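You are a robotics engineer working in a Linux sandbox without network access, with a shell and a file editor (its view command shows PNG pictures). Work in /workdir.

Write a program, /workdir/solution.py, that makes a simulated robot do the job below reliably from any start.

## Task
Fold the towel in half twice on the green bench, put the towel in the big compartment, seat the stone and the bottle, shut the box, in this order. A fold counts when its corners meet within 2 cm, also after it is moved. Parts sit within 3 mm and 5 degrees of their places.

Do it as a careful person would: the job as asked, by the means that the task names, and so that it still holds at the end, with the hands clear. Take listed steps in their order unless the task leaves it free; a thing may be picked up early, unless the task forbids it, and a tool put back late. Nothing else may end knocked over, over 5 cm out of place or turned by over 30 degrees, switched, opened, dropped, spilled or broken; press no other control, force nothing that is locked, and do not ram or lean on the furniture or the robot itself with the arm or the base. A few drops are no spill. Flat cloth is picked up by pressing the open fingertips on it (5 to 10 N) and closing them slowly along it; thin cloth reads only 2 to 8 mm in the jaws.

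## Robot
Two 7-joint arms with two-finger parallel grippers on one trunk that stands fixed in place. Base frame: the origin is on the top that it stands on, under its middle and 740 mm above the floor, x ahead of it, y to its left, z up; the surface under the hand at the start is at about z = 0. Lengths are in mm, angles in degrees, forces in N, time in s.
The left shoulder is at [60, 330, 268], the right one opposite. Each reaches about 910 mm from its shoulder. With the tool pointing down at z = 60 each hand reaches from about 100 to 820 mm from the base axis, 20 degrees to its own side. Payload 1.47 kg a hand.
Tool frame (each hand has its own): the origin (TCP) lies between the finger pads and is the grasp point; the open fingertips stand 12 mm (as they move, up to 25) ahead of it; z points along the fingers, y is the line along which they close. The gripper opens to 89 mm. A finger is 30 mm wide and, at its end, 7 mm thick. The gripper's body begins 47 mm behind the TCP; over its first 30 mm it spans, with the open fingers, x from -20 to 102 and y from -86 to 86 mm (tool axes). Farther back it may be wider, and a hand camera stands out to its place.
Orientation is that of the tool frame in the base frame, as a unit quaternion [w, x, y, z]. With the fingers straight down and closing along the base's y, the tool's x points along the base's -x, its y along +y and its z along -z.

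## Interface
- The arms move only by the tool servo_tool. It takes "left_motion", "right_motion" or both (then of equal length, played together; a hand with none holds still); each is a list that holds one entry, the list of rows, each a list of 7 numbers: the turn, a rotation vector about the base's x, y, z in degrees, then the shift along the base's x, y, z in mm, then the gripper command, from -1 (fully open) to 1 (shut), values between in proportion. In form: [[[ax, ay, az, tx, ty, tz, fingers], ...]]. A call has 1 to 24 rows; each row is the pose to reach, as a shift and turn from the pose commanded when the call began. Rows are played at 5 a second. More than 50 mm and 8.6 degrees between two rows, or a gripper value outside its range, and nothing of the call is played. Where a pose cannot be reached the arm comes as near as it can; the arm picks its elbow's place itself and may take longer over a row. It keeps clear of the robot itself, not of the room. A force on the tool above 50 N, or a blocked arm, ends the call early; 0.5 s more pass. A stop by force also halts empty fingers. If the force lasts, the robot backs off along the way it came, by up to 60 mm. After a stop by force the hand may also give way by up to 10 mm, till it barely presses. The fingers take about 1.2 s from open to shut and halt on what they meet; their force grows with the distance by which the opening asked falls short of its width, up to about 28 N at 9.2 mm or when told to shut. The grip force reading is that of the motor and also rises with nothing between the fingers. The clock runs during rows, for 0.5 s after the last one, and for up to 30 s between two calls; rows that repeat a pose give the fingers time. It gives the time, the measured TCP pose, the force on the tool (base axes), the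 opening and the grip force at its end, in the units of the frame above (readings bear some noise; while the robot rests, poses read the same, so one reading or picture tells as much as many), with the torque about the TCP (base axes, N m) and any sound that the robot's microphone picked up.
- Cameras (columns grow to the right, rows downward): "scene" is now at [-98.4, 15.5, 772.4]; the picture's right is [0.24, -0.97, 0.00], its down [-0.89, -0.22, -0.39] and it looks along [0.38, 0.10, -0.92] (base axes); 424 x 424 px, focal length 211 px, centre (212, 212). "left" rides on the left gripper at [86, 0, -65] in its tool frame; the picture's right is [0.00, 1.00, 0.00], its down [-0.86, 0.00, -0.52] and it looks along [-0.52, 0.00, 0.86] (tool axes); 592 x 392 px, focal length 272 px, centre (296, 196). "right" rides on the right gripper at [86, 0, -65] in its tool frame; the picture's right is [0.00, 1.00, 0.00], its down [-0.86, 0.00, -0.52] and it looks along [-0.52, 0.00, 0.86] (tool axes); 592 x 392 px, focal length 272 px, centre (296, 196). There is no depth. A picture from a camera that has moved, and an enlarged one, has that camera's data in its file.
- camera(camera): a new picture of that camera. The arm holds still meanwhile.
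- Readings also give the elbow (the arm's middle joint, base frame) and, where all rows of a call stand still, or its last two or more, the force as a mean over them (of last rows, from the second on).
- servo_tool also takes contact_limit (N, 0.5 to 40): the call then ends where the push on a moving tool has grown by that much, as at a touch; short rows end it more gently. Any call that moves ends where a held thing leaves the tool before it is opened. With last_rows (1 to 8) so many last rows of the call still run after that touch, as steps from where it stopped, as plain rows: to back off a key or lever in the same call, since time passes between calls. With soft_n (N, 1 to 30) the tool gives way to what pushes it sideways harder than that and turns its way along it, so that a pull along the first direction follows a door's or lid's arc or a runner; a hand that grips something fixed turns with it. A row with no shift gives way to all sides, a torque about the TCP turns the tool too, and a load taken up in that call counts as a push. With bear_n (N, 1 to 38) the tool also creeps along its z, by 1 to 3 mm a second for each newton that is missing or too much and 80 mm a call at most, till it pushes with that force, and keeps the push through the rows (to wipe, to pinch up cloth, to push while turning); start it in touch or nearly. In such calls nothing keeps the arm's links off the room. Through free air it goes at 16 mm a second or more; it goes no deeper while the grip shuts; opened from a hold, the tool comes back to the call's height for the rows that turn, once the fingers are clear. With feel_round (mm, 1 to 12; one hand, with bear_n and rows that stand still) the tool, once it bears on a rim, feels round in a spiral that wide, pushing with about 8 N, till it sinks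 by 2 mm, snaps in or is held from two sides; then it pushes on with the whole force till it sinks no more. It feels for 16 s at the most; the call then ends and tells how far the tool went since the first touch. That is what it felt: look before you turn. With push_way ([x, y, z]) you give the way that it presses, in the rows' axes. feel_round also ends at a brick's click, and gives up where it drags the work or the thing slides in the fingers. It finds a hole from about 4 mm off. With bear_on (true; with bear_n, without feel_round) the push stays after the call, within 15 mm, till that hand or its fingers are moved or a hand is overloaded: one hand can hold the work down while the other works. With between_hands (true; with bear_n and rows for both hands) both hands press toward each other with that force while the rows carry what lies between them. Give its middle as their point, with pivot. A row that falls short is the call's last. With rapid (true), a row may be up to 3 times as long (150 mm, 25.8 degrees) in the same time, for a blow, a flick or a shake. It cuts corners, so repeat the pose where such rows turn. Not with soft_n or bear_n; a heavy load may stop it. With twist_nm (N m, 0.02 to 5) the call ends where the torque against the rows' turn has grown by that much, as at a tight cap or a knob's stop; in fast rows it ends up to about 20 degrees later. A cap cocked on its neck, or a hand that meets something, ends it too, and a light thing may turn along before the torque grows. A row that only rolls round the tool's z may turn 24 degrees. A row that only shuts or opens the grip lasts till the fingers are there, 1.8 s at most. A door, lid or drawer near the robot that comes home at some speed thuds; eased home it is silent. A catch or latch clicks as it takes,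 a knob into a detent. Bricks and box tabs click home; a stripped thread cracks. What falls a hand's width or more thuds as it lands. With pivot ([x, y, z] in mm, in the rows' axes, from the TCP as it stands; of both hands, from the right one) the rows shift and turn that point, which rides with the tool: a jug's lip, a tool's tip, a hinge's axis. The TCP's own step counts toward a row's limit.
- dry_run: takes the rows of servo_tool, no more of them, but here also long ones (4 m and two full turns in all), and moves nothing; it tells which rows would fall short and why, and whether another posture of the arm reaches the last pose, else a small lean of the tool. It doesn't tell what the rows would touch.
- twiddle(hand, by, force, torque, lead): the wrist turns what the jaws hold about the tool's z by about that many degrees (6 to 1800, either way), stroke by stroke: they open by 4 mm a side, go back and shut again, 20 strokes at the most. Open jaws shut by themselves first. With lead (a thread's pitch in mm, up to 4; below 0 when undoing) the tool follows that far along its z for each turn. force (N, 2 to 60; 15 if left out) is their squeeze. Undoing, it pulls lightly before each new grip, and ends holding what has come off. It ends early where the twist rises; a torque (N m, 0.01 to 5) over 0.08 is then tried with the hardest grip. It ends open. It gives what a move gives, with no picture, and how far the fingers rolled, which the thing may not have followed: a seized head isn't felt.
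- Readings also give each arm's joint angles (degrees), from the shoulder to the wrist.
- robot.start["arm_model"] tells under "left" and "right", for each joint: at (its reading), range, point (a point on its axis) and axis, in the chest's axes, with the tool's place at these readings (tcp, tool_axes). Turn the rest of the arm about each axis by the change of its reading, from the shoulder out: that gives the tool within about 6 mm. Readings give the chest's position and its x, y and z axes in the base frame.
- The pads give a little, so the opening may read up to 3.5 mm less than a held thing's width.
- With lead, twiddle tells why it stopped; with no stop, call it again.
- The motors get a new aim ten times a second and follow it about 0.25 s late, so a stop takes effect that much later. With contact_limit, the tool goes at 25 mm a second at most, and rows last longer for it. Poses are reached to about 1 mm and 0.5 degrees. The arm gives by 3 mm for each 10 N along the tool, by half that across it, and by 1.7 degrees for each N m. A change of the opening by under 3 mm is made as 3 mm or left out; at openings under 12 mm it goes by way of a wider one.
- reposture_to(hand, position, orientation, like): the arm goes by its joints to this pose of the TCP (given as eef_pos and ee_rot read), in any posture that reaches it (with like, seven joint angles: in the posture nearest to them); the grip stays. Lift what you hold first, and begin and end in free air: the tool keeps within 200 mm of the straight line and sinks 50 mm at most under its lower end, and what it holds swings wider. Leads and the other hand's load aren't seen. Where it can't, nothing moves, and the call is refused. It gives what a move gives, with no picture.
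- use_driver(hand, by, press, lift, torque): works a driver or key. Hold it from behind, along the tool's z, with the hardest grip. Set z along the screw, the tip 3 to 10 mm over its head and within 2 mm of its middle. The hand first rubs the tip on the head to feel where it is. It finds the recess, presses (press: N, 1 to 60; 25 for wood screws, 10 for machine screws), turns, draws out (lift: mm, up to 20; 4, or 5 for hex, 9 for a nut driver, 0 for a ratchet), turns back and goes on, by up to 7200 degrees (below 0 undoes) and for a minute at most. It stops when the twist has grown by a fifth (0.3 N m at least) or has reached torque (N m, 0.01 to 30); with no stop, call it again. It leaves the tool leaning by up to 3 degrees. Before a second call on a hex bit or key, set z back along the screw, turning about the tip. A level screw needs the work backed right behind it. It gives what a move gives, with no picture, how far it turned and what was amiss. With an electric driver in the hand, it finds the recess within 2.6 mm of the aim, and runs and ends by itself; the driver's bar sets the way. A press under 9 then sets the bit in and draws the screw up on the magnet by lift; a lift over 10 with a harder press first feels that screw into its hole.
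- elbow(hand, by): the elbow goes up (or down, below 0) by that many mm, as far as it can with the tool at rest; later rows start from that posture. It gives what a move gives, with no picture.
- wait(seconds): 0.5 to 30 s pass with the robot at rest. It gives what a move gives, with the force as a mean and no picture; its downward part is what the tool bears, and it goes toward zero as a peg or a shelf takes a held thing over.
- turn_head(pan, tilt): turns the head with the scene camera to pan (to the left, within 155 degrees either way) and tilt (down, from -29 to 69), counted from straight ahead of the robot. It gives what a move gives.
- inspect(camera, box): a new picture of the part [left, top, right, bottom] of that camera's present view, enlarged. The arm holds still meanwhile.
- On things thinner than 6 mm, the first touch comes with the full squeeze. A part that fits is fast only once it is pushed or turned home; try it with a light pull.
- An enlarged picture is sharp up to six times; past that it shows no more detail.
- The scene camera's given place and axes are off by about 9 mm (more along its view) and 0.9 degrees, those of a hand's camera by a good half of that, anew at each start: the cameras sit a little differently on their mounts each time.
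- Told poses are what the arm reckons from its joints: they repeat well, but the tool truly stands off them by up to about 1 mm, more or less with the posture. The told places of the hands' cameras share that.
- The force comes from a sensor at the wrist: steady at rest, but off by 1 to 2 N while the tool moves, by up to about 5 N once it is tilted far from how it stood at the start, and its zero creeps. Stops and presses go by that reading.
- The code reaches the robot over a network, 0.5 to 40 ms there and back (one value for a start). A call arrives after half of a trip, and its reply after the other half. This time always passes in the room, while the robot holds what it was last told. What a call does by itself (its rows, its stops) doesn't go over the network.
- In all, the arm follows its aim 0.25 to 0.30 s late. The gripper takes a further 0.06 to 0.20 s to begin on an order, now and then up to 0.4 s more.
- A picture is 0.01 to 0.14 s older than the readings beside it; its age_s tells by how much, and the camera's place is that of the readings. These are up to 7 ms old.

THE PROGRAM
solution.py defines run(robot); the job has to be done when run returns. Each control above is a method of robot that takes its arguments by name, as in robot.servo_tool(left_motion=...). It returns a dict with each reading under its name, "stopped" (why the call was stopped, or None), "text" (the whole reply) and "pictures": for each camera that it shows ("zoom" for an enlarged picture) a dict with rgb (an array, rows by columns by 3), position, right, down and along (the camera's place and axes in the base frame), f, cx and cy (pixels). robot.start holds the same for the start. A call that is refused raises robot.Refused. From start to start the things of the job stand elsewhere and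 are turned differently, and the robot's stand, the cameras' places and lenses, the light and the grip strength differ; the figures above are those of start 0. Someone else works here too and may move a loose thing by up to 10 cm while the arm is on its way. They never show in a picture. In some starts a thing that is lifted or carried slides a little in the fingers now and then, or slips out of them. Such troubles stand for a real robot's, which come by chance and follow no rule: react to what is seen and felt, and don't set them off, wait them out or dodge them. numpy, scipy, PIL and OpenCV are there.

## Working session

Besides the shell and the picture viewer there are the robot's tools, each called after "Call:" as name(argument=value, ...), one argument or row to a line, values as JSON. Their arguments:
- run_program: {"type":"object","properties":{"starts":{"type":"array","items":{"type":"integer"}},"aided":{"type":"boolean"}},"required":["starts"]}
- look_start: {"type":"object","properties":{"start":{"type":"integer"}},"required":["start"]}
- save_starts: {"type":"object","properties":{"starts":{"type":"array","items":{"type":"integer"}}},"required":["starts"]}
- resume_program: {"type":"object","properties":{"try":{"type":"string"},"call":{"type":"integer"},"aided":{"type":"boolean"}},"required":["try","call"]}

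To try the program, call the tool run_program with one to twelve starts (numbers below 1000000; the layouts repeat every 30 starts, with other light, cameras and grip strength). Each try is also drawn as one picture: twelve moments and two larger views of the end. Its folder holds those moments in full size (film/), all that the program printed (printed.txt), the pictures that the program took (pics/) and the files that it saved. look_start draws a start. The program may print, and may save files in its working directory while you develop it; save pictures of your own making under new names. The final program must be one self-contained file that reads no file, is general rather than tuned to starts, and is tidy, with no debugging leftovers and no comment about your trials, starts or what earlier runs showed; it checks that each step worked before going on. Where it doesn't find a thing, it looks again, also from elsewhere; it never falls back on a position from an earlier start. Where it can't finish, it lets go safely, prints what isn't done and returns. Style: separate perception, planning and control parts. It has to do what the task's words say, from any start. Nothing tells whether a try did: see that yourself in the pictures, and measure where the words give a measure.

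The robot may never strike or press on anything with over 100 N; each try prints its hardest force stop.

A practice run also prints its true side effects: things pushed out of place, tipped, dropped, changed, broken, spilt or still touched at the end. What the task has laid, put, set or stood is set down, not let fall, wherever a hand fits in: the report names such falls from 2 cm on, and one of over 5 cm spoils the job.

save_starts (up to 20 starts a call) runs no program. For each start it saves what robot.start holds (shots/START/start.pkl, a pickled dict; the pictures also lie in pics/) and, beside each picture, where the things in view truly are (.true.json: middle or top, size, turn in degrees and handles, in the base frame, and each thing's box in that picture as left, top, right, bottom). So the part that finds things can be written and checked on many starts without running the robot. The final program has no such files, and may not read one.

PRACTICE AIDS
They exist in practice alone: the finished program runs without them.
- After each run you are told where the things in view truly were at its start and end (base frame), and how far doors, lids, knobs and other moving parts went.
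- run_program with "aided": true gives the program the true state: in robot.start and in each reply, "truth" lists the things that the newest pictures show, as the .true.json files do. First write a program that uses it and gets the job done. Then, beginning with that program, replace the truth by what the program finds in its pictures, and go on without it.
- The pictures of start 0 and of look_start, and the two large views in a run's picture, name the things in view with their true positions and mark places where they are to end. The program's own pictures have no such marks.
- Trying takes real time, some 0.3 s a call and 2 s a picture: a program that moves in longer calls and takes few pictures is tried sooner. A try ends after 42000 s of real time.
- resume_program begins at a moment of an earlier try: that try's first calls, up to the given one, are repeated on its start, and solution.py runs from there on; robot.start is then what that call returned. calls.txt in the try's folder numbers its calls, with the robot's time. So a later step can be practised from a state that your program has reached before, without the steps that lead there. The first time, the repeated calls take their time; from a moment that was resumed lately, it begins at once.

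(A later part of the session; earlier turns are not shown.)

```bash
cd /workdir && for s in 0 2 5 6 7 8; do echo == $s; grep -E "pinch \[|bitten|PEEK|clamp|entered|ran |lost|TROUBLE" runs/164_start$s/log.txt | grep -v "not in view"| cut -c1-110 | head -26; done; cat src/g_strokes.py
```

```text
== 0
[62 81s] TROUBLE a posture was refused: it found no way there; nothing moved
[109 172s] TOWEL pinch [-0.7 -0.5] 90 -2 top 56 [[0,-127,1],[38,-187,12],[-5,-163,24],[-48,1,1]] 50 207
[114 182s] bitten [(2.4, 28.5)]
[122 195s] PEEK offer 3 [ 1.7 -7.9 28.4]
[125 201s] clamp left 2.0
[126 201s] PEEK taken 3 [  1.3   0.2 -20.1]
[130 211s] PEEK hang 3 [  1.5   0.4 -20.8]
[133 216s] entered -8.0 0.84 7.0 52 20 4.8
[149 232s] ran 2:22 11:22 20:20 27:18 32:19 38:19 44:19 50:19
[150 233s] clamp right 2.0
[151 233s] PEEK ran 2 [-14.8  -0.5 -17.4]
[221 335s] TOWEL pinch [0.6 1.7] 88 6 top 16 [[-5,-5,1],[-12,297,1],[-36,298,2],[-47,0,1]] 43 305
[226 348s] bitten [(4.8, 4.7)]
[234 361s] PEEK offer 3 [-2.4  4.6 29. ]
[237 366s] clamp right 1.5
[238 366s] PEEK taken 3 [ -1.9  -0.2 -21.5]
[242 376s] PEEK hang 3 [ -1.9  -0.5 -21.7]
[245 382s] entered -8.0 0.87 1.0 53 26 4.8
[262 398s] ran -4:24 7:26 20:24 31:23 41:22 50:22 59:18 64:14
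[263 399s] clamp left 1.5
[264 399s] PEEK ran 0 [-11.3  -0.3 -14.5]
[337 504s] bitten [(6.4, 17.5)]
[341 509s] TROUBLE an edge of the towel is not where it should be
[363 542s] TOWEL pinch [-0.9 -1.9] 88 -3 top 47 [[87,3,7],[90,-95,13],[73,3,1],[122,-21,25]] 46 100
[368 556s] bitten [(6.8, 8.0)]
[376 570s] PEEK offer 2 [ -2.7 -24.1  61.6]
== 2
[123 194s] TOWEL pinch [-1.  -1.6] 90 -2 top 42 [[11,-136,1],[8,-165,22],[60,-165,3],[-48,-2,1]] 55 196
[128 206s] bitten [(2.4, 22.4)]
[136 219s] PEEK offer 3 [-3.7 11.4 26.3]
[139 224s] clamp right 2.0
[140 224s] PEEK taken 3 [ -2.3   1.5 -21.4]
[144 232s] PEEK hang 3 [ -1.7  -0.4 -21.4]
[147 242s] entered -8.0 0.85 5.0 54 22 4.8
[163 258s] ran 0:23 10:22 19:21 27:19 33:19 39:18 44:17 48:18
[164 260s] clamp left 2.0
[165 260s] PEEK ran 2 [-15.4  -0.1 -16.8]
[213 320s] bitten [(2.8, 22.9)]
[254 373s] bitten [(4.4, 22.7)]
== 5
[101 165s] TOWEL pinch [-0.7 -1. ] 91 -0 top 59 [[8,-119,1],[49,-168,26],[33,-164,42],[-50,1,1]] 66 198
[106 179s] bitten [(2.9, 3.0)]
[114 193s] PEEK offer 3 [  9.5 -17.4  19.5]
[119 214s] clamp left 4.1
[119 214s] TROUBLE the corner of the towel was not caught
== 6
[76 110s] TOWEL pinch [ 0.3 -0.2] 91 0 top 51 [[89,62,1],[135,85,12],[105,45,26],[-48,-3,1]] 52 203
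[81 119s] bitten [(2.3, 27.9)]
[89 133s] PEEK offer 3 [ -1.6 -10.9  27.6]
[92 139s] clamp left 2.0
[93 139s] PEEK taken 3 [ -1.9  -0.6 -21.3]
[97 149s] PEEK hang 3 [ -1.9  -0.5 -21.7]
[100 158s] entered -8.0 0.86 4.0 53 29 4.0
[116 174s] ran -1:22 8:23 18:23 28:22 37:23 47:24 58:23 68:23
[117 176s] clamp right 2.0
[118 176s] PEEK ran 0 [ -9.4  -0.4 -30.8]
[161 226s] TOWEL pinch [ 0.8 -0.8] 88 -1 top 16 [[-49,-320,1],[-42,-302,1],[-49,3,1],[-107,-27,1]] 65 323
[166 240s] bitten [(4.0, 27.5)]
[174 253s] PEEK offer 2 [ 5.2 -0.8 31.2]
[179 266s] clamp left 2.9
[179 266s] TROUBLE the corner of the towel was not caught
== 7
[66 108s] TOWEL pinch [-1.6 -3.2] 92 3 top 51 [[-1,-131,1],[16,-171,24],[31,-182,19],[-49,4,1]] 49 203
[71 121s] bitten [(2.9, 4.1)]
[79 136s] PEEK offer 3 [-11.8   4.8  14.1]
[82 145s] clamp right 2.9
[82 145s] TROUBLE the corner of the towel was not caught
== 8
[107 172s] TOWEL pinch [1.5 0.4] 92 -0 top 47 [[1,-123,1],[33,-175,4],[-1,-150,20],[-49,2,1]] 45 195
[112 185s] bitten [(2.7, 7.8)]
[120 198s] PEEK offer 3 [-6.6  2.1 23.3]
[123 204s] clamp right 3.1
[123 204s] TROUBLE the corner of the towel was not caught
[173 283s] TROUBLE a posture was refused: it found no way there; nothing moved
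[186 302s] TROUBLE the lid is not in the fingers
[196 314s] TROUBLE a posture was refused: it found no way there; nothing moved
[263 424s] bitten [(4.1, 23.3)]
[331 547s] TOWEL pinch [-10.2  -4.5] 91 3 top 45 [[-10,-178,1],[86,-113,3],[-48,2,6],[-60,-233,1]] 115 236
[336 561s] bitten [(2.7, 7.6)]
[344 574s] PEEK offer 2 [ 12.1 -11.1   7.7]
[349 590s] clamp left 3.7
[349 590s] TROUBLE the corner of the towel was not caught


# ======================================================================================
# Planning: handling the towel
#
# Every step with the towel is a stroke. A pinch takes it up by a hem near a corner. In the
# air the other hand takes that corner by its faces, and the first one runs down the hem to
# the next corner. Held so, the towel is halved at a station on the bench. The second fold,
# the flip, bites one end and lays it on the other, and the stow takes all four tips to the
# box. A spread draws the towel out when no corner lies free; a shift slides it under pressed
# fingertips. The frame of a bite faces the way the jaws close, into the cloth. A jaw's state
# is its frame, then its height and its tilt.
# ======================================================================================

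BITE_DEPTH, CORNER_ROOM = 15.0, 70.0
PINCH_ROOM, PINCH_INSET, CORNER_DEPTH = 50.0, 3.0, 21.0
HALF_SIDE = TOWEL_SIDE / 2
BERTH = {"stone": 50.0, "bottle": 80.0, "lid": 12.0}
TILTS = (0.0, 20.0, -20.0, 40.0, -40.0)
TWIST = 90.0


@dataclass(frozen=True)
class Jaw:
    """A hand at the towel with its camera to the left (side 1) or right (-1), and from there turned backwards by `twist`."""
    hand: str
    side: int
    twist: float = 0.0

    def pose(self, state, opening=3.0):
        axes = tool_axes(state[..., 2] - 90 * self.side, 0.0, self.side * state[..., 4]) @ turn(2, -self.side * self.twist)
        return Pose(at_height(state[..., :2], state[..., 3]) - tip_length(opening) * axes[..., 2], axes)


@dataclass(frozen=True)
class Rub:
    """How the fingertips go from a `first` to a `last` opening while they press on the cloth.

    The jaw goes ahead by the part `drift` of that change, and its rear finger stands lower by `heel`.
    `trim` is a tilt that makes up for how the hand is off level.
    """
    first: float
    last: float
    drift: float
    heel: float
    force: float
    trim: float = 0.0

    @property
    def openings(self):
        return np.r_[[self.first] * 3, np.linspace(self.first, self.last, 11), self.last]

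    def state(self, frames, opening, height=4.0):
        tilt = self.trim + np.degrees(np.arctan2(self.heel, max(opening + 7, 15)))
        return np.array([(*frame, height, tilt) for frame in placed(frames, self.drift * abs(opening - self.first))])


BITES = {"spread": Rub(42.0, 0.0, 0.2, 1.2, 8.0), "pinch": Rub(42.0, 0.0, 0.2, 0.3, 8.0),
         "flip": Rub(55.0, 0.0, 0.35, 2.0, 8.0), "stow": Rub(70.0, 0.0, 0.35, 3.0, 8.0), "shift": Rub(88.0, 88.0, 0.0, 0.0, 8.0)}
WIPE, PAT = Rub(14.0, 88.0, 0.5, 6.0, 4.0), Rub(0.0, 0.0, 0.0, 0.0, 3.0)


@dataclass(frozen=True)
class Stroke:
    """`kind` is "pinch", "halve", "flip", "stow", "spread" or "shift".

    The jaws hold at `offsets` to the left of the station, or for a pinch to the left of the hem.
    """
    kind: str
    offsets: tuple
    width: float
    length: float = TOWEL_SIDE

    @property
    def side(self):
        return 1 if sum(self.offsets) >= 0 else -1

    @property
    def way(self):
        """(along, height) of the jaws at the station, and for a flip their tilt."""
        if self.kind == "spread":
            return (self.length, 400.0), (self.length - 215.0, 115.0), (0.0, 7.0)
        if self.kind == "halve":
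            return (-40.0, 380.0), (-25.0, 295.0), (225.0, 115.0), (160.0, 120.0), (100.0, 98.0), (45.0, 45.0), (15.0, 8.0)
        if self.kind == "flip":
            angles = np.linspace(0, np.pi, 21)
            return tuple(zip(34 + (self.length - 69) * (1 - np.cos(angles)) / 2, 8 + 4 * angles + 100 * np.sin(angles) ** 1.4,
                             np.interp(angles, (1.25, 2.35), (0.0, -35.0))))
        return (55.0, 280.0), (65.0, 200.0), (20.0, 150.0), (-40.0, 80.0), (-60.0, 16.0)

    @property
    def lift(self):
        """(along, height) to which a bite is lifted for the towel to hang."""
        return {"stow": (84.0, 266.0), "pinch": (30.0, 400.0)}.get(self.kind, (45.0, 300.0))

    @property
    def release(self):
        """How wide the jaws open and how far they go back meanwhile, so that a finger on the cloth stays in place."""
        return {"flip": (50.0, 0.0), "stow": (30.0, 0.0), "halve": (16.0, 0.0)}.get(self.kind, (58.0, 29.0))

    @property
    def sheet(self):
        """The part of the bench that the cloth sweeps, in the station's frame."""
        first, last = (-25.0, self.length - 10) if self.kind == "spread" else (-25.0, 185.0)
        return Rect(np.array([(first + last) / 2, 0.0]), 0.0, (last - first, self.width))

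    @property
    def stances(self):
        """The ways to put a hand on the bite. After a pinch it has to turn the corner up and its camera ahead."""
        if self.kind == "pinch":
            return [(Jaw("left", -1),), (Jaw("right", 1),)]
        return [(Jaw(hand, side),) for hand in HANDS for side in (1, -1)]

    def state(self, station, along, height, tilt=0.0):
        return np.array([(*placed(station, along, offset), height, tilt) for offset in self.offsets])

    def middle(self, station):
        """Where the middle of the towel comes to lie."""
        if self.kind == "flip":
            return placed(station, 0.75 * self.length, *self.offsets)[:2]
        return placed(station, 0.0 if self.kind == "stow" else self.sheet.centre[0])[:2]

    def tips(self, station):
        """Frames at which the towel's free corners come to lie, facing into the cloth."""
        if self.kind == "spread":
            return [placed(station, self.length + 30, 0.0, 180.0)]
        if self.kind == "halve":
            return [placed(station, 0.0, end * HALF_SIDE, -45 * end) for end in (1, -1)]
        return [placed(station, self.length, 0.0, 135 * self.side) if self.kind == "flip" else placed(station, -102.0)]

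    def next_holds(self, frames):
        """The holds that the towel may offer once this stroke has laid it at these stations."""
        if self.kind == "halve":
            return [flipping_hold(placed(frames, 0.0, end * HALF_SIDE, -90 * end), end) for end in (1, -1)]
        return [stowing_hold(*self.tips(frames))] if self.kind == "flip" else pinching_holds(placed(frames, self.length - 30, 0.0, 180.0))


@dataclass
class Hold:
    """The frames of the bites for a stroke, a cost for how little it promises and, for a flip, its station."""
    stroke: Stroke
    bites: list
    cost: float = 0.0
    station: np.ndarray = None

    def moved(self, origin, goals):
        return replace(self, bites=[moved(bite, origin, goals) for bite in self.bites],
                       station=None if self.station is None else moved(self.station, origin, goals))


HALVE, SPREAD = Stroke("halve", (129.0, -129.0), TOWEL_SIDE), Stroke("spread", (0.0,), HALF_SIDE, 325.0)
STOW, SHIFT = Stroke("stow", (0.0,), HALF_SIDE), Stroke("shift", (0.0,), TOWEL_SIDE)


@dataclass
class Meeting:
    """The hands in the air: the `holder` takes a corner and holds it at `top`, the `runner` runs down the hem.

    `hem` is 1 if the hem is on the side of the holder's camera, else -1.
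    """
    top: np.ndarray
    runner: str
    hem: int

    @property
    def holder(self):
        return other(self.runner)

    def pose(self, hand, out, down, lean, roll=0.0):
        """A hand with its fingertips out to its own side and down from the top, and its wrist leaning to that side."""
        side = 1 if hand == "left" else -1
        axes = tool_axes(90 * side, lean) @ turn(2, side * roll)
        return Pose(self.top + (0.0, side * out, -down) - tip_length(3.0) * axes[:, 2], axes)

    def offering(self, out):
        return self.pose(self.runner, out, 20.0, 80.0, -90.0)

    def taking(self, out):
        return self.pose(self.holder, out, 15.0, 90.0, -90.0)

    def holding(self):
        return self.pose(self.holder, 0.0, 0.0, 20.0, 90.0 * (self.hem - 1))

    def running(self, out, down):
        return self.pose(self.runner, out, down, 80.0)

    def hangs(self):
        """The stances, states and postures in which the hands can hold the hem level once they have both of its corners."""
        for hands, facing in ((HANDS, 0.0), (HANDS[::-1], 180.0)):
            stance = tuple(Jaw(hand, side, (TWIST + 90 * (self.hem - 1)) * (hand == self.holder)) for hand, side in zip(hands, (-1, 1)))
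            state = HALVE.state(np.r_[self.top[:2], facing], 0.0, 400.0)
            starts = {self.holder: self.holding(), self.runner: self.running(30.0, 270.0)}
            joints = {jaw.hand: follow(jaw.hand, upright_posture(jaw.hand, starts[jaw.hand]), straight(starts[jaw.hand], jaw.pose(own)))[-1]
                      for jaw, own in zip(stance, state)}
            if min(map(joint_slack, joints.values())) > 8:
                yield stance, state, joints


def pinching_holds(tip, spread=90.0):
    """The holds on the two hems of a corner. The frame `tip` faces between them; `spread` is the angle that they make."""
    return [Hold(Stroke("pinch", (way * PINCH_INSET,), 0.0), [placed(placed(tip, 0.0, 0.0, -way * spread / 2), PINCH_ROOM, way * PINCH_INSET)])
            for way in (1, -1)]


def flipping_hold(station, side, length=TOWEL_SIDE):
    """`station` faces from one pair of tips of the halved towel to the other, with the cloth on its left (side 1) or right."""
    offset = side * HALF_SIDE / 2
    return Hold(Stroke("flip", (offset,), HALF_SIDE, length), [placed(station, BITE_DEPTH, offset)], station=station)


def stowing_hold(tips):
    """`tips` faces from the four tips of the folded towel to its middle."""
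    return Hold(STOW, [placed(tips, 21.0)])


def plucking_holds(points, cost=0.0):
    """Holds on the top layer alone, by which the towel falls open however it is folded."""
    return [Hold(SPREAD, [np.r_[point, facing]], cost) for point in points for facing in range(0, 360, 45)]


def unfolding_holds(towel):
    """The holds that take a rumpled towel up by a corner, or else lay a corner free. A stroke costs about 40."""
    def bite(index):
        return placed(np.r_[towel.at(index), towel.inward(index)], BITE_DEPTH)

    def hem(index):
        """How likely the outline is an edge of the cloth's own there."""
        return towel.thinness(bite(index)) * (0.3 + 0.7 * towel.free.take(index, mode="wrap"))

    holds = [Hold(SPREAD, [bite(index)], 130 - 25 * hem(index)) for index in range(0, len(towel.outline), 30)]
    holds += plucking_holds([point for point in towel.prism.lattice(40) if towel.depth_inside(point) > 25], 160.0)
    for corner in towel.corners:
        tip = np.sqrt(corner.merit) * towel.thinness(placed(corner.frame, 26.0))
        for hold in pinching_holds(corner.frame, corner.spread):
            way = hold.stroke.side
            flat = hem(corner.index + 35 * way) * np.sqrt(hem(corner.index + 60 * way)) * min(towel.smooth_run(corner.index, way) / 75, 1.0)
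            holds.append(replace(hold, cost=170 * (1 - np.sqrt(tip * flat))))
            holds.append(Hold(SPREAD, [bite(corner.index + int(way * CORNER_ROOM))], 130 - 15 * (tip + hem(corner.index + int(way * CORNER_ROOM)))))
    return holds


def folded_holds(towel, stroke, station):
    """The next holds on a towel that a stroke has folded at a station; none if its outline is not that of the fold."""
< truncated lines 327-419 >
... """
    stroke: Stroke
    stance: tuple
    station: np.ndarray
    carry: list
    lay: list
    cost: float
    meeting: Meeting = None
    sequel: "Course" = None

    def sweeps(self, towel, points):
        """How far points lie from the part of the bench that the towel and the jaws pass over."""
        spots = [towel.outline, self.stance[0].pose(self.carry[0][0]).outward(gripper_points(56.0))[:36, :2]]
        sheet, ring = [placed(self.station, *corner)[:2] for corner in self.stroke.sheet.corners()], direction(np.arange(0, 360, 45))
        if self.stroke.kind == "flip":
            spots.append(self.stance[0].pose(self.lay[-1][0]).outward(gripper_points(FULL_OPENING))[:42, :2])
        elif self.stroke is SHIFT:
            spots += [moved(at_height(point, 0.0), self.carry[0][0, :3], glide(self.carry + self.lay, 40.0)[:, 0, :3])[:, :2]
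                      for point in towel.outline[::20]]
        elif self.stroke is SPREAD:
            spots += [self.carry[-2][0, :2] + 45 * ring, sheet]
        elif self.stroke is HALVE:
            spots = [sheet]
        elif self.meeting:
            spots.append(self.meeting.top[:2] + 40 * ring)
        hull = cv2.convexHull(np.concatenate(spots).astype(np.float32))[:, 0]
        normals = -left_of(unit(np.roll(hull, -1, 0) - hull))
        gaps = (points @ normals.T - (hull * normals).sum(1)).max(-1)
        return np.minimum(gaps, self.sequel.sweeps(towel, points)) if self.sequel else gaps


def halving_states(course, station, grips):
    """The jaws' states on the way of a halving, for fingertips that hold at (depth, inset) from their corners."""
    states = []
    for key, planned, slope in zip(HALVE.way, [course.carry[-1], *course.lay], (90, 90, 135, 95, 55, 25, 0)):
        keys = [key + (depth - 12.0) * direction(-slope) for depth, _ in grips]
        states.append(np.array([(*placed(station, along, side * (HALF_SIDE - 2 - inset)), height, own[4])
                                for (along, height), (_, inset), side, own in zip(keys, grips, (1, -1), planned)]))
    return states


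class StrokePlanner:
    """Finds for a hold the hands and the station from which the later strokes can be made too."""

    SHIFTING, IN_THE_WAY = 16.0, {"stone": 5.0, "bottle": 5.0, "lid": 8.0}

    def __init__(self, room, box):
        room = room.without("towel", *SEATS)
        self.box, self.room = box, room.with_open_box()
        self.grid = Grid(room.bench.centre, np.ptp(room.bench.corners(), axis=0) / 2 + 60, 8.0)
        self.clearance = room.clearance(self.grid.points)
        self.frames, self.stations = {}, {}
        spots = np.array(list(itertools.product((340.0, 365.0, 390.0), range(-90, 91, 30))))
        self.top = at_height(spots[(room.clearance(spots).clip(max=140) - 0.3 * norm(spots - (390.0, 0.0))).argmax()], 480.0)

    @staticmethod
    def _sheets(stroke, frames):
        return np.stack([placed(frames, *point)[..., :2] for point in stroke.sheet.lattice(50)], -2)

    def _free_frames(self, stroke):
        """The stations at which the cloth has room, how much, and the cost of the strokes that would follow."""
        if stroke is STOW:
            centre = self.box.pose.outward(at_height(COMPARTMENT.centre, 0.0))
            return np.array([(*centre[:2], self.box.yaw + turned) for turned in range(45, 360, 90)]), np.full(4, 99.0), np.zeros(4)
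        frames = np.array(list(itertools.product(range(0, 680, 22), range(-506, 507, 22), range(0, 360, 15))), float)
        middles = placed(frames, stroke.sheet.centre[0])[:, :2]
        frames = frames[np.max([norm(middles - SHOULDER[hand][:2]) for hand in HANDS], axis=0) < 760]
        margins = self.grid.read(self.clearance, self._sheets(stroke, frames), -99.0).min(1)
        free = np.flatnonzero(margins > 0)
        free = free[np.linspace(0, len(free) - 1, min(len(free), 2500)).astype(int)]
        onward = np.array([self._costs(hold) for hold in stroke.next_holds(frames[free])])
        onward = np.minimum(onward - onward.min(initial=999.0), 2 * self.SHIFTING)
        return frames[free], margins[free], onward.min(0)

    def _workable(self, stroke, stance):
        """The stations at which a stance can make a stroke, their costs and the hands' difference in winding."""
        if stroke not in self.frames:
            self.frames[stroke] = self._free_frames(stroke)
        if (stroke, stance) not in self.stations:
            (frames, margins, onward), first = self.frames[stroke], None
            for key in ((stroke.way[-1][0] - stroke.release[1], 45.0), *stroke.way[::-1]):
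                _, margin, winding = self._poise_at(stroke, stance, frames, key)
                first = winding if first is None else first
                keep = (margin > 0) & (winding == first).all(0)
                frames, margins, onward, first = frames[keep], np.minimum(margins, margin)[keep], onward[keep], first[:, keep]
            self.stations[stroke, stance] = frames, tightness(margins) + onward, first[0] - first[-1]
        return self.stations[stroke, stance]

    def _poise_at(self, stroke, stance, frames, key):
        along, height = key
        tilts, opening = (TILTS, 3.0) if height > 50 else (TILTS[:3 if stroke.kind == "spread" else 1], 30.0)
        return poise(stance, [placed(frames, along, offset) for offset in stroke.offsets], height, tilts, self.room, opening)

    def _passing(self, stance, keys):
        """What it costs a hand to pass one (frames, height, tilt, opening) after another."""
        _, margins, turns = zip(*(poise(stance, [frames], height, [tilt], self.room, opening) for frames, height, tilt, opening in keys))
        return tightness(np.min(margins, axis=0) * (np.ptp(turns, axis=0)[0] == 0))

    def _taking(self, hold, stance):
        """For holds with arrays of frames: the jaws' first states, and what it costs a stance to make the stroke."""
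        stroke = hold.stroke
        bitten, margin, winding = poise(stance, hold.bites, 0.0, TILTS[:1], self.room, BITES[stroke.kind].first + 6)
        if stroke.kind == "flip":
            keys = [(BITE_DEPTH, 0.0, 0.0, 60.0), (stroke.length - 25, 0.0, 0.0, 70.0)] + [(*key, 30.0) for key in stroke.way[10::5]]
            return [bitten], self._passing(stance, [(placed(hold.station, along, *stroke.offsets), *rest) for along, *rest in keys])
        lifted, good = bitten.copy(), margin > 0
        lifted[:, good], high, high_winding = poise(stance, [placed(hold.bites[0][good], stroke.lift[0])], stroke.lift[1], TILTS, self.room)
        margin[good] = np.where((high_winding == winding[:, good]).all(0), np.minimum(margin[good], high), 0.0)
        laying = 0.0 if stroke.kind == "pinch" else self._workable(stroke, stance)[1].min(initial=np.inf)
        return [bitten, lifted], tightness(margin) + laying

    def _costs(self, hold):
        """For holds with arrays of frames: the cost of the stroke in the best stance, and after a flip that of stowing."""
        costs = np.min([self._taking(hold, stance)[1] for stance in hold.stroke.stances], axis=0)
        if hold.stroke.kind == "flip":
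            costs += np.minimum(self._costs(*hold.stroke.next_holds(hold.station)), 3 * self.SHIFTING)
        return costs

    def onward(self, stroke, stance, carry, joints, loose, dread=1.0):
        """The best course for jaws that start from these postures and first pass the states `carry`, or None.

        `dread` weighs the cost of having loose things in the way.
        """
        frames, costs, twists = self._workable(stroke, stance)
        winding, sheets = windings(stance, carry[0], [joints[jaw.hand] for jaw in stance]), self._sheets(stroke, frames)
        costs = np.where(twists == winding[0] - winding[-1], costs + norm(frames[:, :2] - carry[0][0, :2]) / 150, np.inf)
        for name, prism in loose.items():
            costs += dread * self.IN_THE_WAY[name] * (prism.distance(sheets).min(-1, initial=999) < BERTH[name])
        for _ in range(12):
            if not np.isfinite(costs).any():
                break
            best = costs.argmin()
            keys = [self._poise_at(stroke, stance, frames[best:best + 1], key) for key in stroke.way]
            unwind = 360.0 * (keys[0][2][0, 0] - winding[0])
            lay = [states[:, 0] + [0, 0, unwind, 0, 0] for states, _, _ in keys]
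            middle = glide([carry[-1], lay[0]], 10.0)
            middle = middle[len(middle) // 2]
            middle[:, 3] = lay[0][:, 3]
            leaving = np.c_[placed(lay[-1], -stroke.release[1]), lay[-1][:, 3:] + [60.0, 0]]
            for pull in (0.0, 0.3, 0.6):
                via = middle + np.r_[pull * ((420.0, 0.0) - middle[:, :2].mean(0)), 0, 0, 0]
                if way_margin(stance, joints, [*carry, via, *lay, leaving], self.room) > 0:
                    return Course(stroke, stance, frames[best] + [0, 0, unwind], [*carry, via, lay[0]], lay[1:], costs[best])
            costs[(norm(frames[:, :2] - frames[best, :2]) < 40) & (np.abs(wrap(frames[:, 2] - frames[best, 2])) < 20)] = np.inf
        return None

    def halving(self, meeting, loose):
        """The best course on from a meeting of the hands, or None."""
        courses = [self.onward(HALVE, stance, [state], joints, loose) for stance, state, joints in meeting.hangs()]
        return min(filter(None, courses), key=lambda course: course.cost, default=None)

    def _course(self, hold, stance, carry, loose):
        joints = postures_at(stance, carry[0])
        if hold.stroke.kind == "pinch":
            meeting = Meeting(self.top, stance[0].hand, -hold.stroke.side * stance[0].side)
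            sequel = way_margin(stance, joints, carry, self.room) > 0 and self.halving(meeting, loose)
            return sequel and Course(hold.stroke, stance, sequel.station, carry, [], sequel.cost, meeting, sequel)
        if hold.stroke.kind != "flip":
            return self.onward(hold.stroke, stance, carry, joints, loose)
        states = carry + [hold.stroke.state(hold.station, *key) for key in hold.stroke.way]
        if way_margin(stance, joints, states[::3] + states[-1:], self.room) > 0:
            return Course(hold.stroke, stance, hold.station, states[:17], states[17:], 0.0)
        return None

    def _shifts(self, hold, towel):
        """Courses that slide the towel to where a hold can be taken with room to spare."""
        start = np.r_[towel.prism.centre, hold.bites[0][2]]
        steps = np.array(list(itertools.product(range(-360, 361, 30), range(-360, 361, 30), range(-180, 181, 18))), float)
        rim = at_height(towel.outline[::30], 0.0)
        first, midway, last = (-np.min([self.grid.read(self.clearance, moved(point, start, start + part * steps), -99.0) for point in rim], axis=0)
                               for part in (0.0, 0.5, 1.0))
        allowed = 30.0 if hold.stroke.kind in ("spread", "pinch") else -5.0
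        keep = (midway < np.maximum(1.5 * allowed, first + 5)) & (last < allowed)
        steps, costs = steps[keep], (norm(steps[:, :2]) / 40 + np.abs(steps[:, 2]) / 12 + 0.2 * (midway.clip(0) + (last + 10).clip(0)))[keep]
        for slip in ((0, 0, 0), (18, 18, 12), (-18, -18, 12), (18, -18, -12), (-18, 18, -12)):
            costs = costs + self._costs(hold.moved(start, start + steps + slip)).clip(max=90.0 if any(slip) else np.inf) / 5
            keep = np.argsort(costs)[:min(np.isfinite(costs).sum(), 600)]
            steps, costs = steps[keep], costs[keep]
        for stance, turned in itertools.product(SHIFT.stances, (0.0, 45.0, -45.0)) if len(steps) else ():
            totals = costs + abs(turned) / 10 + self._passing(stance, [(start + part * steps + [0, 0, turned], 0.0, 0.0, FULL_OPENING) for part in (0, 0.5, 1)])
            states = [np.r_[start + part * steps[totals.argmin()] + [0, 0, turned], 0.0, 0.0][None] for part in (0, 1)]
            if np.isfinite(totals.min()) and way_margin(stance, postures_at(stance, states[0]), states, self.room, FULL_OPENING) > 0:
                yield Course(SHIFT, stance, states[1][0, :3], states[:1], states[1:], hold.cost + totals.min())

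    def courses(self, holds, towel, loose, shifts_made):
        """Courses for these holds or towards them, the most promising first. `loose` has the things that can be put aside."""
        options = []
        for stroke in {hold.stroke for hold in holds}:
            group = [hold for hold in holds if hold.stroke == stroke]
            joined = Hold(stroke, list(np.swapaxes([hold.bites for hold in group], 0, 1)), station=np.array([hold.station for hold in group]))
            takings = [self._taking(joined, stance) for stance in stroke.stances]
            later = np.nan_to_num(self._costs(joined)) - np.nan_to_num(np.min([costs for _, costs in takings], axis=0))
            for stance, (carry, costs) in zip(stroke.stances, takings):
                options += [(group[index].cost + costs[index] + later[index], group[index], stance, [states[:, index] for states in carry])
                            for index in np.flatnonzero(np.isfinite(costs))]
        shifting = self.SHIFTING * (1 + shifts_made)
        options += [(hold.cost + shifting + 15, hold, None, None) for hold in sorted(holds, key=lambda hold: hold.cost)[:4]]
        while options:
            options.sort(key=lambda option: -option[0])
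            cost, hold, stance, carry = options.pop()
            if hold is None:
                yield carry
            elif stance is None:
                options += [(course.cost + shifting, None, None, course) for course in self._shifts(hold, towel)]
            elif course := self._course(hold, stance, carry, loose):
                yield replace(course, cost=cost)


def plan_approach(course, room):
    """The posture just over the bite, or None if the arm cannot get there."""
    (jaw,), opening = course.stance, BITES[course.stroke.kind].first
    joints, idle = upright_posture(jaw.hand, jaw.pose(course.carry[0][0] + [0, 0, 0, 85.0, 0])), resting_posture(other(jaw.hand))
    refused = any(arm == jaw.hand and np.abs(joints - posture).max() < 2 for arm, posture in room.refused)
    if refused or min(arm_margin(jaw.hand, joints, room, opening), pair_margin({jaw.hand: joints})) <= 0:
        return None
    route = find_route(jaw.hand, resting_posture(jaw.hand), joints, lambda trial: posture_gap(jaw.hand, trial, room, idle, opening), room)
    return joints if route else None


def plan_parking(thing, course, towel, room):
    """A carry that takes a thing out of a course's way, and as far as can be out of the reach that the hands share."""
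    def cost_of(points):
        shared = np.max([norm(points - SHOULDER[hand][:2]) for hand in HANDS], axis=0).min(1)
        return 0.3 * (850 - shared).clip(0) + 3 * (BERTH[thing.name] + 25 - course.sweeps(towel, points).min(1)).clip(0)

    carries = (plan_carry(thing, goals, costs, room) for goals, costs in free_poses(thing, room, cost_of))
    return next((carry for carry in carries if carry), None)
```

```bash
cd /workdir && python3 -c "
import cv2,glob,numpy as np
ims=[]
for s in (0,2,3,4,5,6,7,8):
    f=sorted(glob.glob(f'runs/164_start{s}/f*_offer.png'))[0]; im=cv2.imread(f); cv2.putText(im,str(s),(230,20),0,.6,(0,255,255)); ims.append(cv2.resize(im,(320,320)))
cv2.imwrite('dev/m.png',np.vstack([np.hstack(ims[:4]),np.hstack(ims[4:])]))"
```

```text
(no output)
```

View /workdir/dev/m.png

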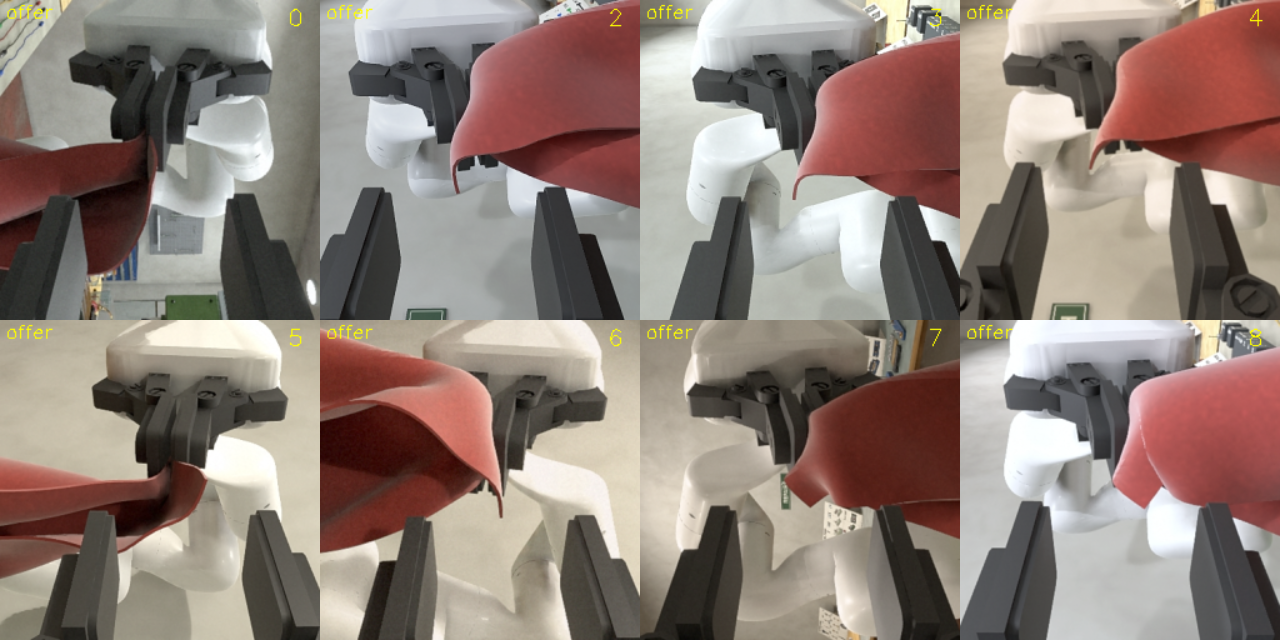

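```bash
cd /workdir && cat src/j_folder.py src/k_job.py
```

```text
class Folder:
    """Handles the towel. `stroke` is the last one that laid it down, at the frame `station`."""

    def __init__(self, place, packer):
        self.place, self.arms, self.eyes, self.packer = place, place.arms, place.eyes, packer
        self.planner = StrokePlanner(place.room, place.things["box"])
        self.stance = self.state = self.stroke = self.station = self.middle = None
        self.failed_bites, self.shifts_made = [], 0

    @property
    def hands(self):
        return [jaw.hand for jaw in self.stance]

    @property
    def joints(self):
        return {hand: self.arms.joints(hand) for hand in self.hands}

    @property
    def holding(self):
        return [self.arms.holds_cloth(hand) for hand in self.hands]

    @property
    def loose(self):
        return {name: thing.prism for name, thing in self.place.things.items() if name in SEATS}

    def _check_grip(self):
        if not all(self.holding):
            raise Trouble("the towel is not in the fingers")

    def _see(self, hand):
        return Towel([self.eyes.look(hand)], self.place.bench)

    def _play(self, states, openings=None, **options):
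        openings = [self.arms.opening[self.hands[0]]] * len(states) if openings is None else openings
        paths = {jaw.hand: [jaw.pose(state[index], max(opening, 3.0)) for state, opening in zip(states, openings)]
                 for index, jaw in enumerate(self.stance)}
        touched = self.arms.play(paths, dict.fromkeys(paths, openings), lenient=True, **options)
        self.state = states[-1].copy()
        return touched

    def _glide(self, states, step, settle=0, **options):
        return self._play([*glide([self.state, *states], step), *[states[-1]] * settle], **options)

    def _at_height(self, height):
        return np.c_[self.state[:, :3], np.full(len(self.state), height), self.state[:, 4]]

    def _tip_height(self):
        return self.arms.pose(self.hands[0]).outward([0, 0, tip_length(0.0)])[2]

    def _choose(self, holds):
        """The best course for one of the holds, with the loose things taken out of its way."""
        place = self.place
        covered = [name for name, prism in self.loose.items() if place.towel.depth_inside(prism.centre) > 0]
        spots = self.failed_bites + [self.loose[name].centre for name in covered] * 3
        holds = [replace(hold, cost=hold.cost + 25 * sum(norm(bite[:2] - spot) < 35 for bite in hold.bites for spot in spots))
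                 for hold in holds]
        for course in self.planner.courses(holds, place.towel, self.loose, self.shifts_made):
            approach = plan_approach(course, place.room.without(*SEATS))
            if approach is not None:
                for name in SEATS:
                    if name not in covered:
                        self._clear(name, course)
                return course, approach
        raise Trouble("the hands do not get at the towel")

    def _clear(self, name, course):
        place = self.place
        berth = BERTH[name] if course.stroke.kind in ("spread", "pinch") else BERTH[name] / 4
        for _ in range(6):
            if name not in place.things or course.sweeps(place.towel, place.things[name].prism.lattice(15)).min() > berth:
                return
            with contextlib.suppress(Trouble):
                place.measure(name)
                self.packer.put_aside(name, lambda thing: plan_parking(thing, course, place.towel, place.room))

    def _touch(self, frames, rub):
        """Brings the fingertips down on the cloth. Returns the force and the moment on the first hand just before."""
        self._glide([rub.state(frames, rub.first, 44.0)], 20.0, settle=3)
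        idle = self.arms.load(self.hands[0])
        self._glide([rub.state(frames, rub.first)], 6.0, contact_limit=6.0)
        tips = [self.arms.pose(jaw.hand).point - jaw.pose(state, rub.first).point for jaw, state in zip(self.stance, self.state)]
        if np.max(tips, axis=0)[2] > 14:
            raise Trouble("the fingers met something under the towel")
        return idle

    def _level(self, frames, rub, idle):
        """Tilts a jaw till both of its fingers press. Returns the rub with that tilt."""
        for _ in range(4):
            self._play([rub.state(frames, rub.first, 2.0)] * 4, bear_n=rub.force)
            force, moment = self.arms.load(self.hands[0]) - idle
            moment = moment + np.cross(tip_length(rub.first) * UP, force)
            on_heel = moment[:2] @ left_of(direction(frames[0, 2])) / max(force[2], 2.0) / (rub.first / 2 + 3.5)
            note("level", rub.trim, on_heel, force[2])
            if abs(on_heel) < 0.4:
                break
            rub = replace(rub, trim=rub.trim - np.degrees(0.6 * np.clip(on_heel, -1.2, 1.2) / (rub.first + 7)))
        return rub

    def _rub(self, frames, rub):
        self._play([rub.state(frames, opening) for opening in rub.openings], rub.openings, bear_n=rub.force)

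    def _aim_pinch(self, course):
        """Looks at the corner from just over it. Returns the frames for the pinch."""
        bite, way = course.carry[0][0, :3], course.stroke.side
        tip = placed(bite, -PINCH_ROOM, -way * PINCH_INSET, 45 * way)
        corner = self._see(self.hands[0]).corner_near(tip[:2], tip[2], 15.0)
        if corner is None:
            raise Trouble("the towel is not where it was")
        frame = next(hold.bites[0] for hold in pinching_holds(corner.frame, corner.spread) if hold.stroke == course.stroke)
        tw(f"pinch {corner.point - tip[:2]} {corner.spread:.0f} {wrap(frame[2] - bite[2]):.0f}", frame)
        return np.r_[frame[:2], bite[2] + wrap(frame[2] - bite[2])][None]

    def _take_hold(self, course, approach):
        arms, place, rub, (jaw,) = self.arms, self.place, BITES[course.stroke.kind], course.stance
        place.rest(other(jaw.hand))
        place.rise(jaw.hand)
        arms.grip({jaw.hand: rub.first})
        place.go(jaw.hand, approach)
        self.stance, self.state = course.stance, course.carry[0] + [0, 0, 0, 75.0, 0]
        arms.move({jaw.hand: jaw.pose(self.state[0], rub.first)}, step=20.0, settle=1)
        frames = self._aim_pinch(course) if course.meeting else course.carry[0][:, :3]
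        idle = self._touch(frames, rub)
        if not place.towel.is_seen_by(self.eyes.look(jaw.hand)):
            raise Trouble("the towel is not where it was")
        if course.stroke is not SHIFT:
            self._rub(frames, self._level(frames, rub, idle) if course.stroke.kind in ("flip", "stow") else rub)
            self._play([self.state] * 3)
            note("bitten", [(arms.width(hand), arms.reply[hand + "_gripper_force"]) for hand in self.hands])
            self._check_grip()
            if max(map(arms.width, self.hands)) > 20:
                raise Trouble("the fingers hold more than cloth")

    def _slide(self, course):
        """Slides the towel over the bench."""
        start = course.carry[0][0, :3]
        self._play([self._at_height(2.0)] * 3, bear_n=6.0)
        self._glide(course.lay, 12.0, settle=1, bear_n=6.0)
        self.middle = moved(np.r_[self.place.towel.prism.centre, 0.0], start, course.station)[:2]
        self.station = self.stroke and moved(self.station, start, course.station)
        self.shifts_made += 1

    def _release(self, stroke):
        """Opens the jaws, rising so that a tilted one does not dig in, and lifts them off."""
        (opening, back), parts = stroke.release, np.linspace(0, 1, 7)[1:]
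        rise = np.abs(np.sin(np.radians(self.state[:, 4:]))) * (opening / 2, 0.0)
        self._play([np.c_[placed(self.state, -back * part), self.state[:, 3:] + rise * part] for part in parts], opening * parts)
        self._glide([self._at_height(70.0)], 15.0)

    def _lift(self, course):
        """Lifts what was bitten; lays it back if a layer of a folded towel stays behind."""
        if course.stroke.kind in ("flip", "stow"):
            bite = course.carry[0][0, :3]
            way = course.carry[1:12] if course.stroke is not STOW else [STOW.state(bite, *key) for key in ((28.0, 12.0), (85.0, 80.0))]
            self._glide(way, 32.0, settle=2)
            patch = Rect(bite[:2], bite[2], (16.0, 16.0)).lattice(4)
            behind = share_of(self.eyes.look(self.hands[0]), "towel", at_height(patch, 1.0))
            tw(f"peeled {behind:.2f}", bite)
            if behind > 0.5:
                self._glide(way[::-1], 24.0)
                self._play([BITES[course.stroke.kind].state(bite[None], opening, 10.0) for opening in range(0, 56, 11)], range(0, 56, 11))
                raise Trouble("a layer of the towel stayed behind")
        self._glide(course.carry[12 if course.stroke.kind == "flip" else 1:], 32.0, settle=2)

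    def _spread(self, course):
        """Draws the hanging towel out over the bench."""
        self._glide(course.lay, 20.0, settle=1)
        self._check_grip()
        self._release(SPREAD)
        return SPREAD, course.station

    def _aim_halving(self, station):
        """The station that suits the corners on the bench, as far as the hands' cameras show them lying flat."""
        found = [(corner.point, tips[:2]) for hand, tips in zip(self.hands, HALVE.tips(station))
                 if (corner := self._see(hand).corner_near(tips[:2], tips[2], 60.0))]
        note("resting", found); tw("resting", station)
        if len(found) == 2:
            (left, _), (right, _) = found
            return np.r_[(left + right) / 2, station[2] + wrap(heading(left_of(right - left)) - station[2])]
        return station + at_height(found[0][0] - found[0][1], 0.0) if found else station

    def _halve(self, pinch):
        """Lays the lower half on the bench and the held corners on its corners."""
        course, grips = pinch.sequel, Unfurler(self.place, pinch.meeting).unfurl()
        return self._halve2(course, grips)

    def _halve2(self, course, grips):
        station, grips = course.station, [grips[jaw.hand] for jaw in course.stance]
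        stash(self, course, grips)
        self.stance, self.state = course.stance, course.carry[0]
        self.arms.move({jaw.hand: jaw.pose(state) for jaw, state in zip(self.stance, self.state)}, step=20.0, lenient=True)
        self._glide([*course.carry[1:-1], halving_states(course, station, grips)[0]], 28.0, settle=5)
        peek2("hang", self)
        for keys, step in ((slice(1, 5), 22.0), (slice(5, 6), 16.0), (slice(6, 7), 10.0)):
            self._glide(halving_states(course, station, grips)[keys], step, settle=1)
            self._check_grip()
            peek2("lay", self)
            station = self._aim_halving(station) if keys.stop < 7 else station
        self._release(HALVE)
        peek2("off", self); tw("halved", station)
        return HALVE, station

    def _hover(self, frame, rub):
        self._glide([rub.state(frame[None], rub.first, 60.0)], 30.0)
        self._play([self.state], [rub.first])

    def _feel(self, frame):
        """Pats a spot with the shut fingertips. Returns the height at which they come to rest."""
        self._hover(frame, PAT)
        self._touch(frame[None], PAT)
        self._play([self._at_height(self._tip_height())] * 5, bear_n=PAT.force)
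        height = self._tip_height()
        self._glide([self._at_height(60.0)], 30.0)
        return height

    def _flip(self, course):
        """Lays the held end on the other one, following that if it slides, and wipes it flat."""
        stroke, hand = course.stroke, self.hands[0]
        self._check_grip()
        tips = self._see(hand).square_corner(*stroke.tips(course.station))
        station = placed(np.r_[tips[:2], course.station[2]], -stroke.length)
        along, height, tilt = stroke.way[-1]
        self._glide([stroke.state(station, along - 15, height + 28, tilt)], 14.0)
        for _ in range(3):
            self._glide([stroke.state(station, along, height, tilt)], 14.0, settle=1)
            self._check_grip()
            slid = -self._see(hand).edge_ahead(placed(station, stroke.length, *stroke.offsets, 180.0), 60.0)
            tw(f"landed {slid:.0f}", placed(station, stroke.length))
            if slid < 3.0:
                break
            station = placed(station, min(slid, 20.0))
        self._release(stroke)
        self._hover(placed(station, stroke.length - 85.0, 45.0 * stroke.side), WIPE)
        self.eyes.look(hand); tw("released", placed(station, stroke.length))
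        frames = self.state[:, :3]
        self._touch(frames, WIPE)
        self._rub(frames, WIPE)
        self._glide([self._at_height(80.0)], 20.0)
        station = placed(np.r_[self._see(hand).square_corner(tips)[:2], station[2]], -stroke.length)
        tw("wiped", placed(station, stroke.length))
        peek2("flipped", self)
        return stroke, station

    def _stow(self, course):
        self._glide(course.lay, 20.0, settle=1)
        self._check_grip()
        self._release(STOW)
        self.eyes.look(self.hands[0]); tw("released", course.station)
        peek2("stowed", self)
        return STOW, course.station

    def let_go(self):
        """Opens the fingers close over whatever is under them and takes the hands up."""
        arms = self.arms
        if not self.stance:
            return
        for hand in itertools.compress(self.hands, self.holding):
            if arms.aim[hand].point[2] > 60:
                with contextlib.suppress(Trouble):
                    arms.move({hand: arms.aim[hand].at(50.0)}, step=10.0, lenient=True, contact_limit=6.0)
        hands, self.stance = self.hands, None
        if min(arms.opening[hand] for hand in hands) < 30:
            arms.grip(dict.fromkeys(hands, 56.0), rows=4)
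        middle = np.mean([arms.aim[hand].point for hand in hands], axis=0)
        with contextlib.suppress(Trouble):
            arms.move({hand: arms.aim[hand].shifted(max(100 - middle[2], 1.0) * UP) for hand in hands}, step=20.0, lenient=True)
            arms.move({hand: arms.aim[hand].shifted(25 * UP + 20 * unit(arms.aim[hand].point - middle)) for hand in hands}, lenient=True)

    def find_holds(self):
        """Looks at the towel. Returns the holds that take it further: to the next fold if the last one is good."""
        near, self.middle = self.middle, None
        towel = self.place.find_towel(near)
        holds = folded_holds(towel, self.stroke, self.station) if self.stroke and self.stroke.kind in ("halve", "flip") else []
        return holds or unfolding_holds(towel)

    def make(self, holds):
        """Makes the stroke of the best of these holds, or slides the towel to where it can be made."""
        course, approach = self._choose(holds)
        note("COURSE", course.stroke, course.stance, course.cost, course.carry[0][:, :3].round().tolist(), course.station)
        self.failed_bites += list(course.carry[0][:, :2])
        try:
            self._take_hold(course, approach)
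            if course.stroke is SHIFT:
                self._slide(course)
            else:
                self._lift(course)
                self.stroke, self.station = {"pinch": self._halve, "flip": self._flip, "stow": self._stow, "spread": self._spread}[course.stroke.kind](course)
                self.middle, self.shifts_made = self.stroke.middle(self.station), 0
            self.failed_bites = []
        finally:
            self.let_go()


# ======================================================================================
# The job
# ======================================================================================

def persist(step, tries):
    """Repeats a step, which looks anew each time, till it goes through."""
    for tries_left in range(tries - 1, -1, -1):
        try:
            return step()
        except Trouble:
            if not tries_left:
                raise


def pack_towel(place, packer):
    folder = Folder(place, packer)
    for _ in range(30):
        persist(lambda: folder.make(folder.find_holds()), 8)
        if folder.stroke is STOW:
            place.towel = None
            return
    raise Trouble("its folds did not come out neat")


def run(robot):
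    place = Workplace(robot)
    packer = Packer(place)
    steps = {"find the things": lambda: persist(place.survey, 3),
             "fold the towel and put it in the box": lambda: pack_towel(place, packer),
             "seat the stone": lambda: persist(lambda: packer.seat("stone"), 12),
             "seat the bottle": lambda: persist(lambda: packer.seat("bottle"), 12),
             "shut the box": lambda: persist(lambda: packer.seat("lid"), 12)}
    for index, step in enumerate(steps.values()):
        try:
            step()
        except Trouble as trouble:
            print(f"Not done: {'; '.join(list(steps)[index:])} ({trouble}).")
            break
    with contextlib.suppress(Trouble):
        place.rest(*HANDS)
```

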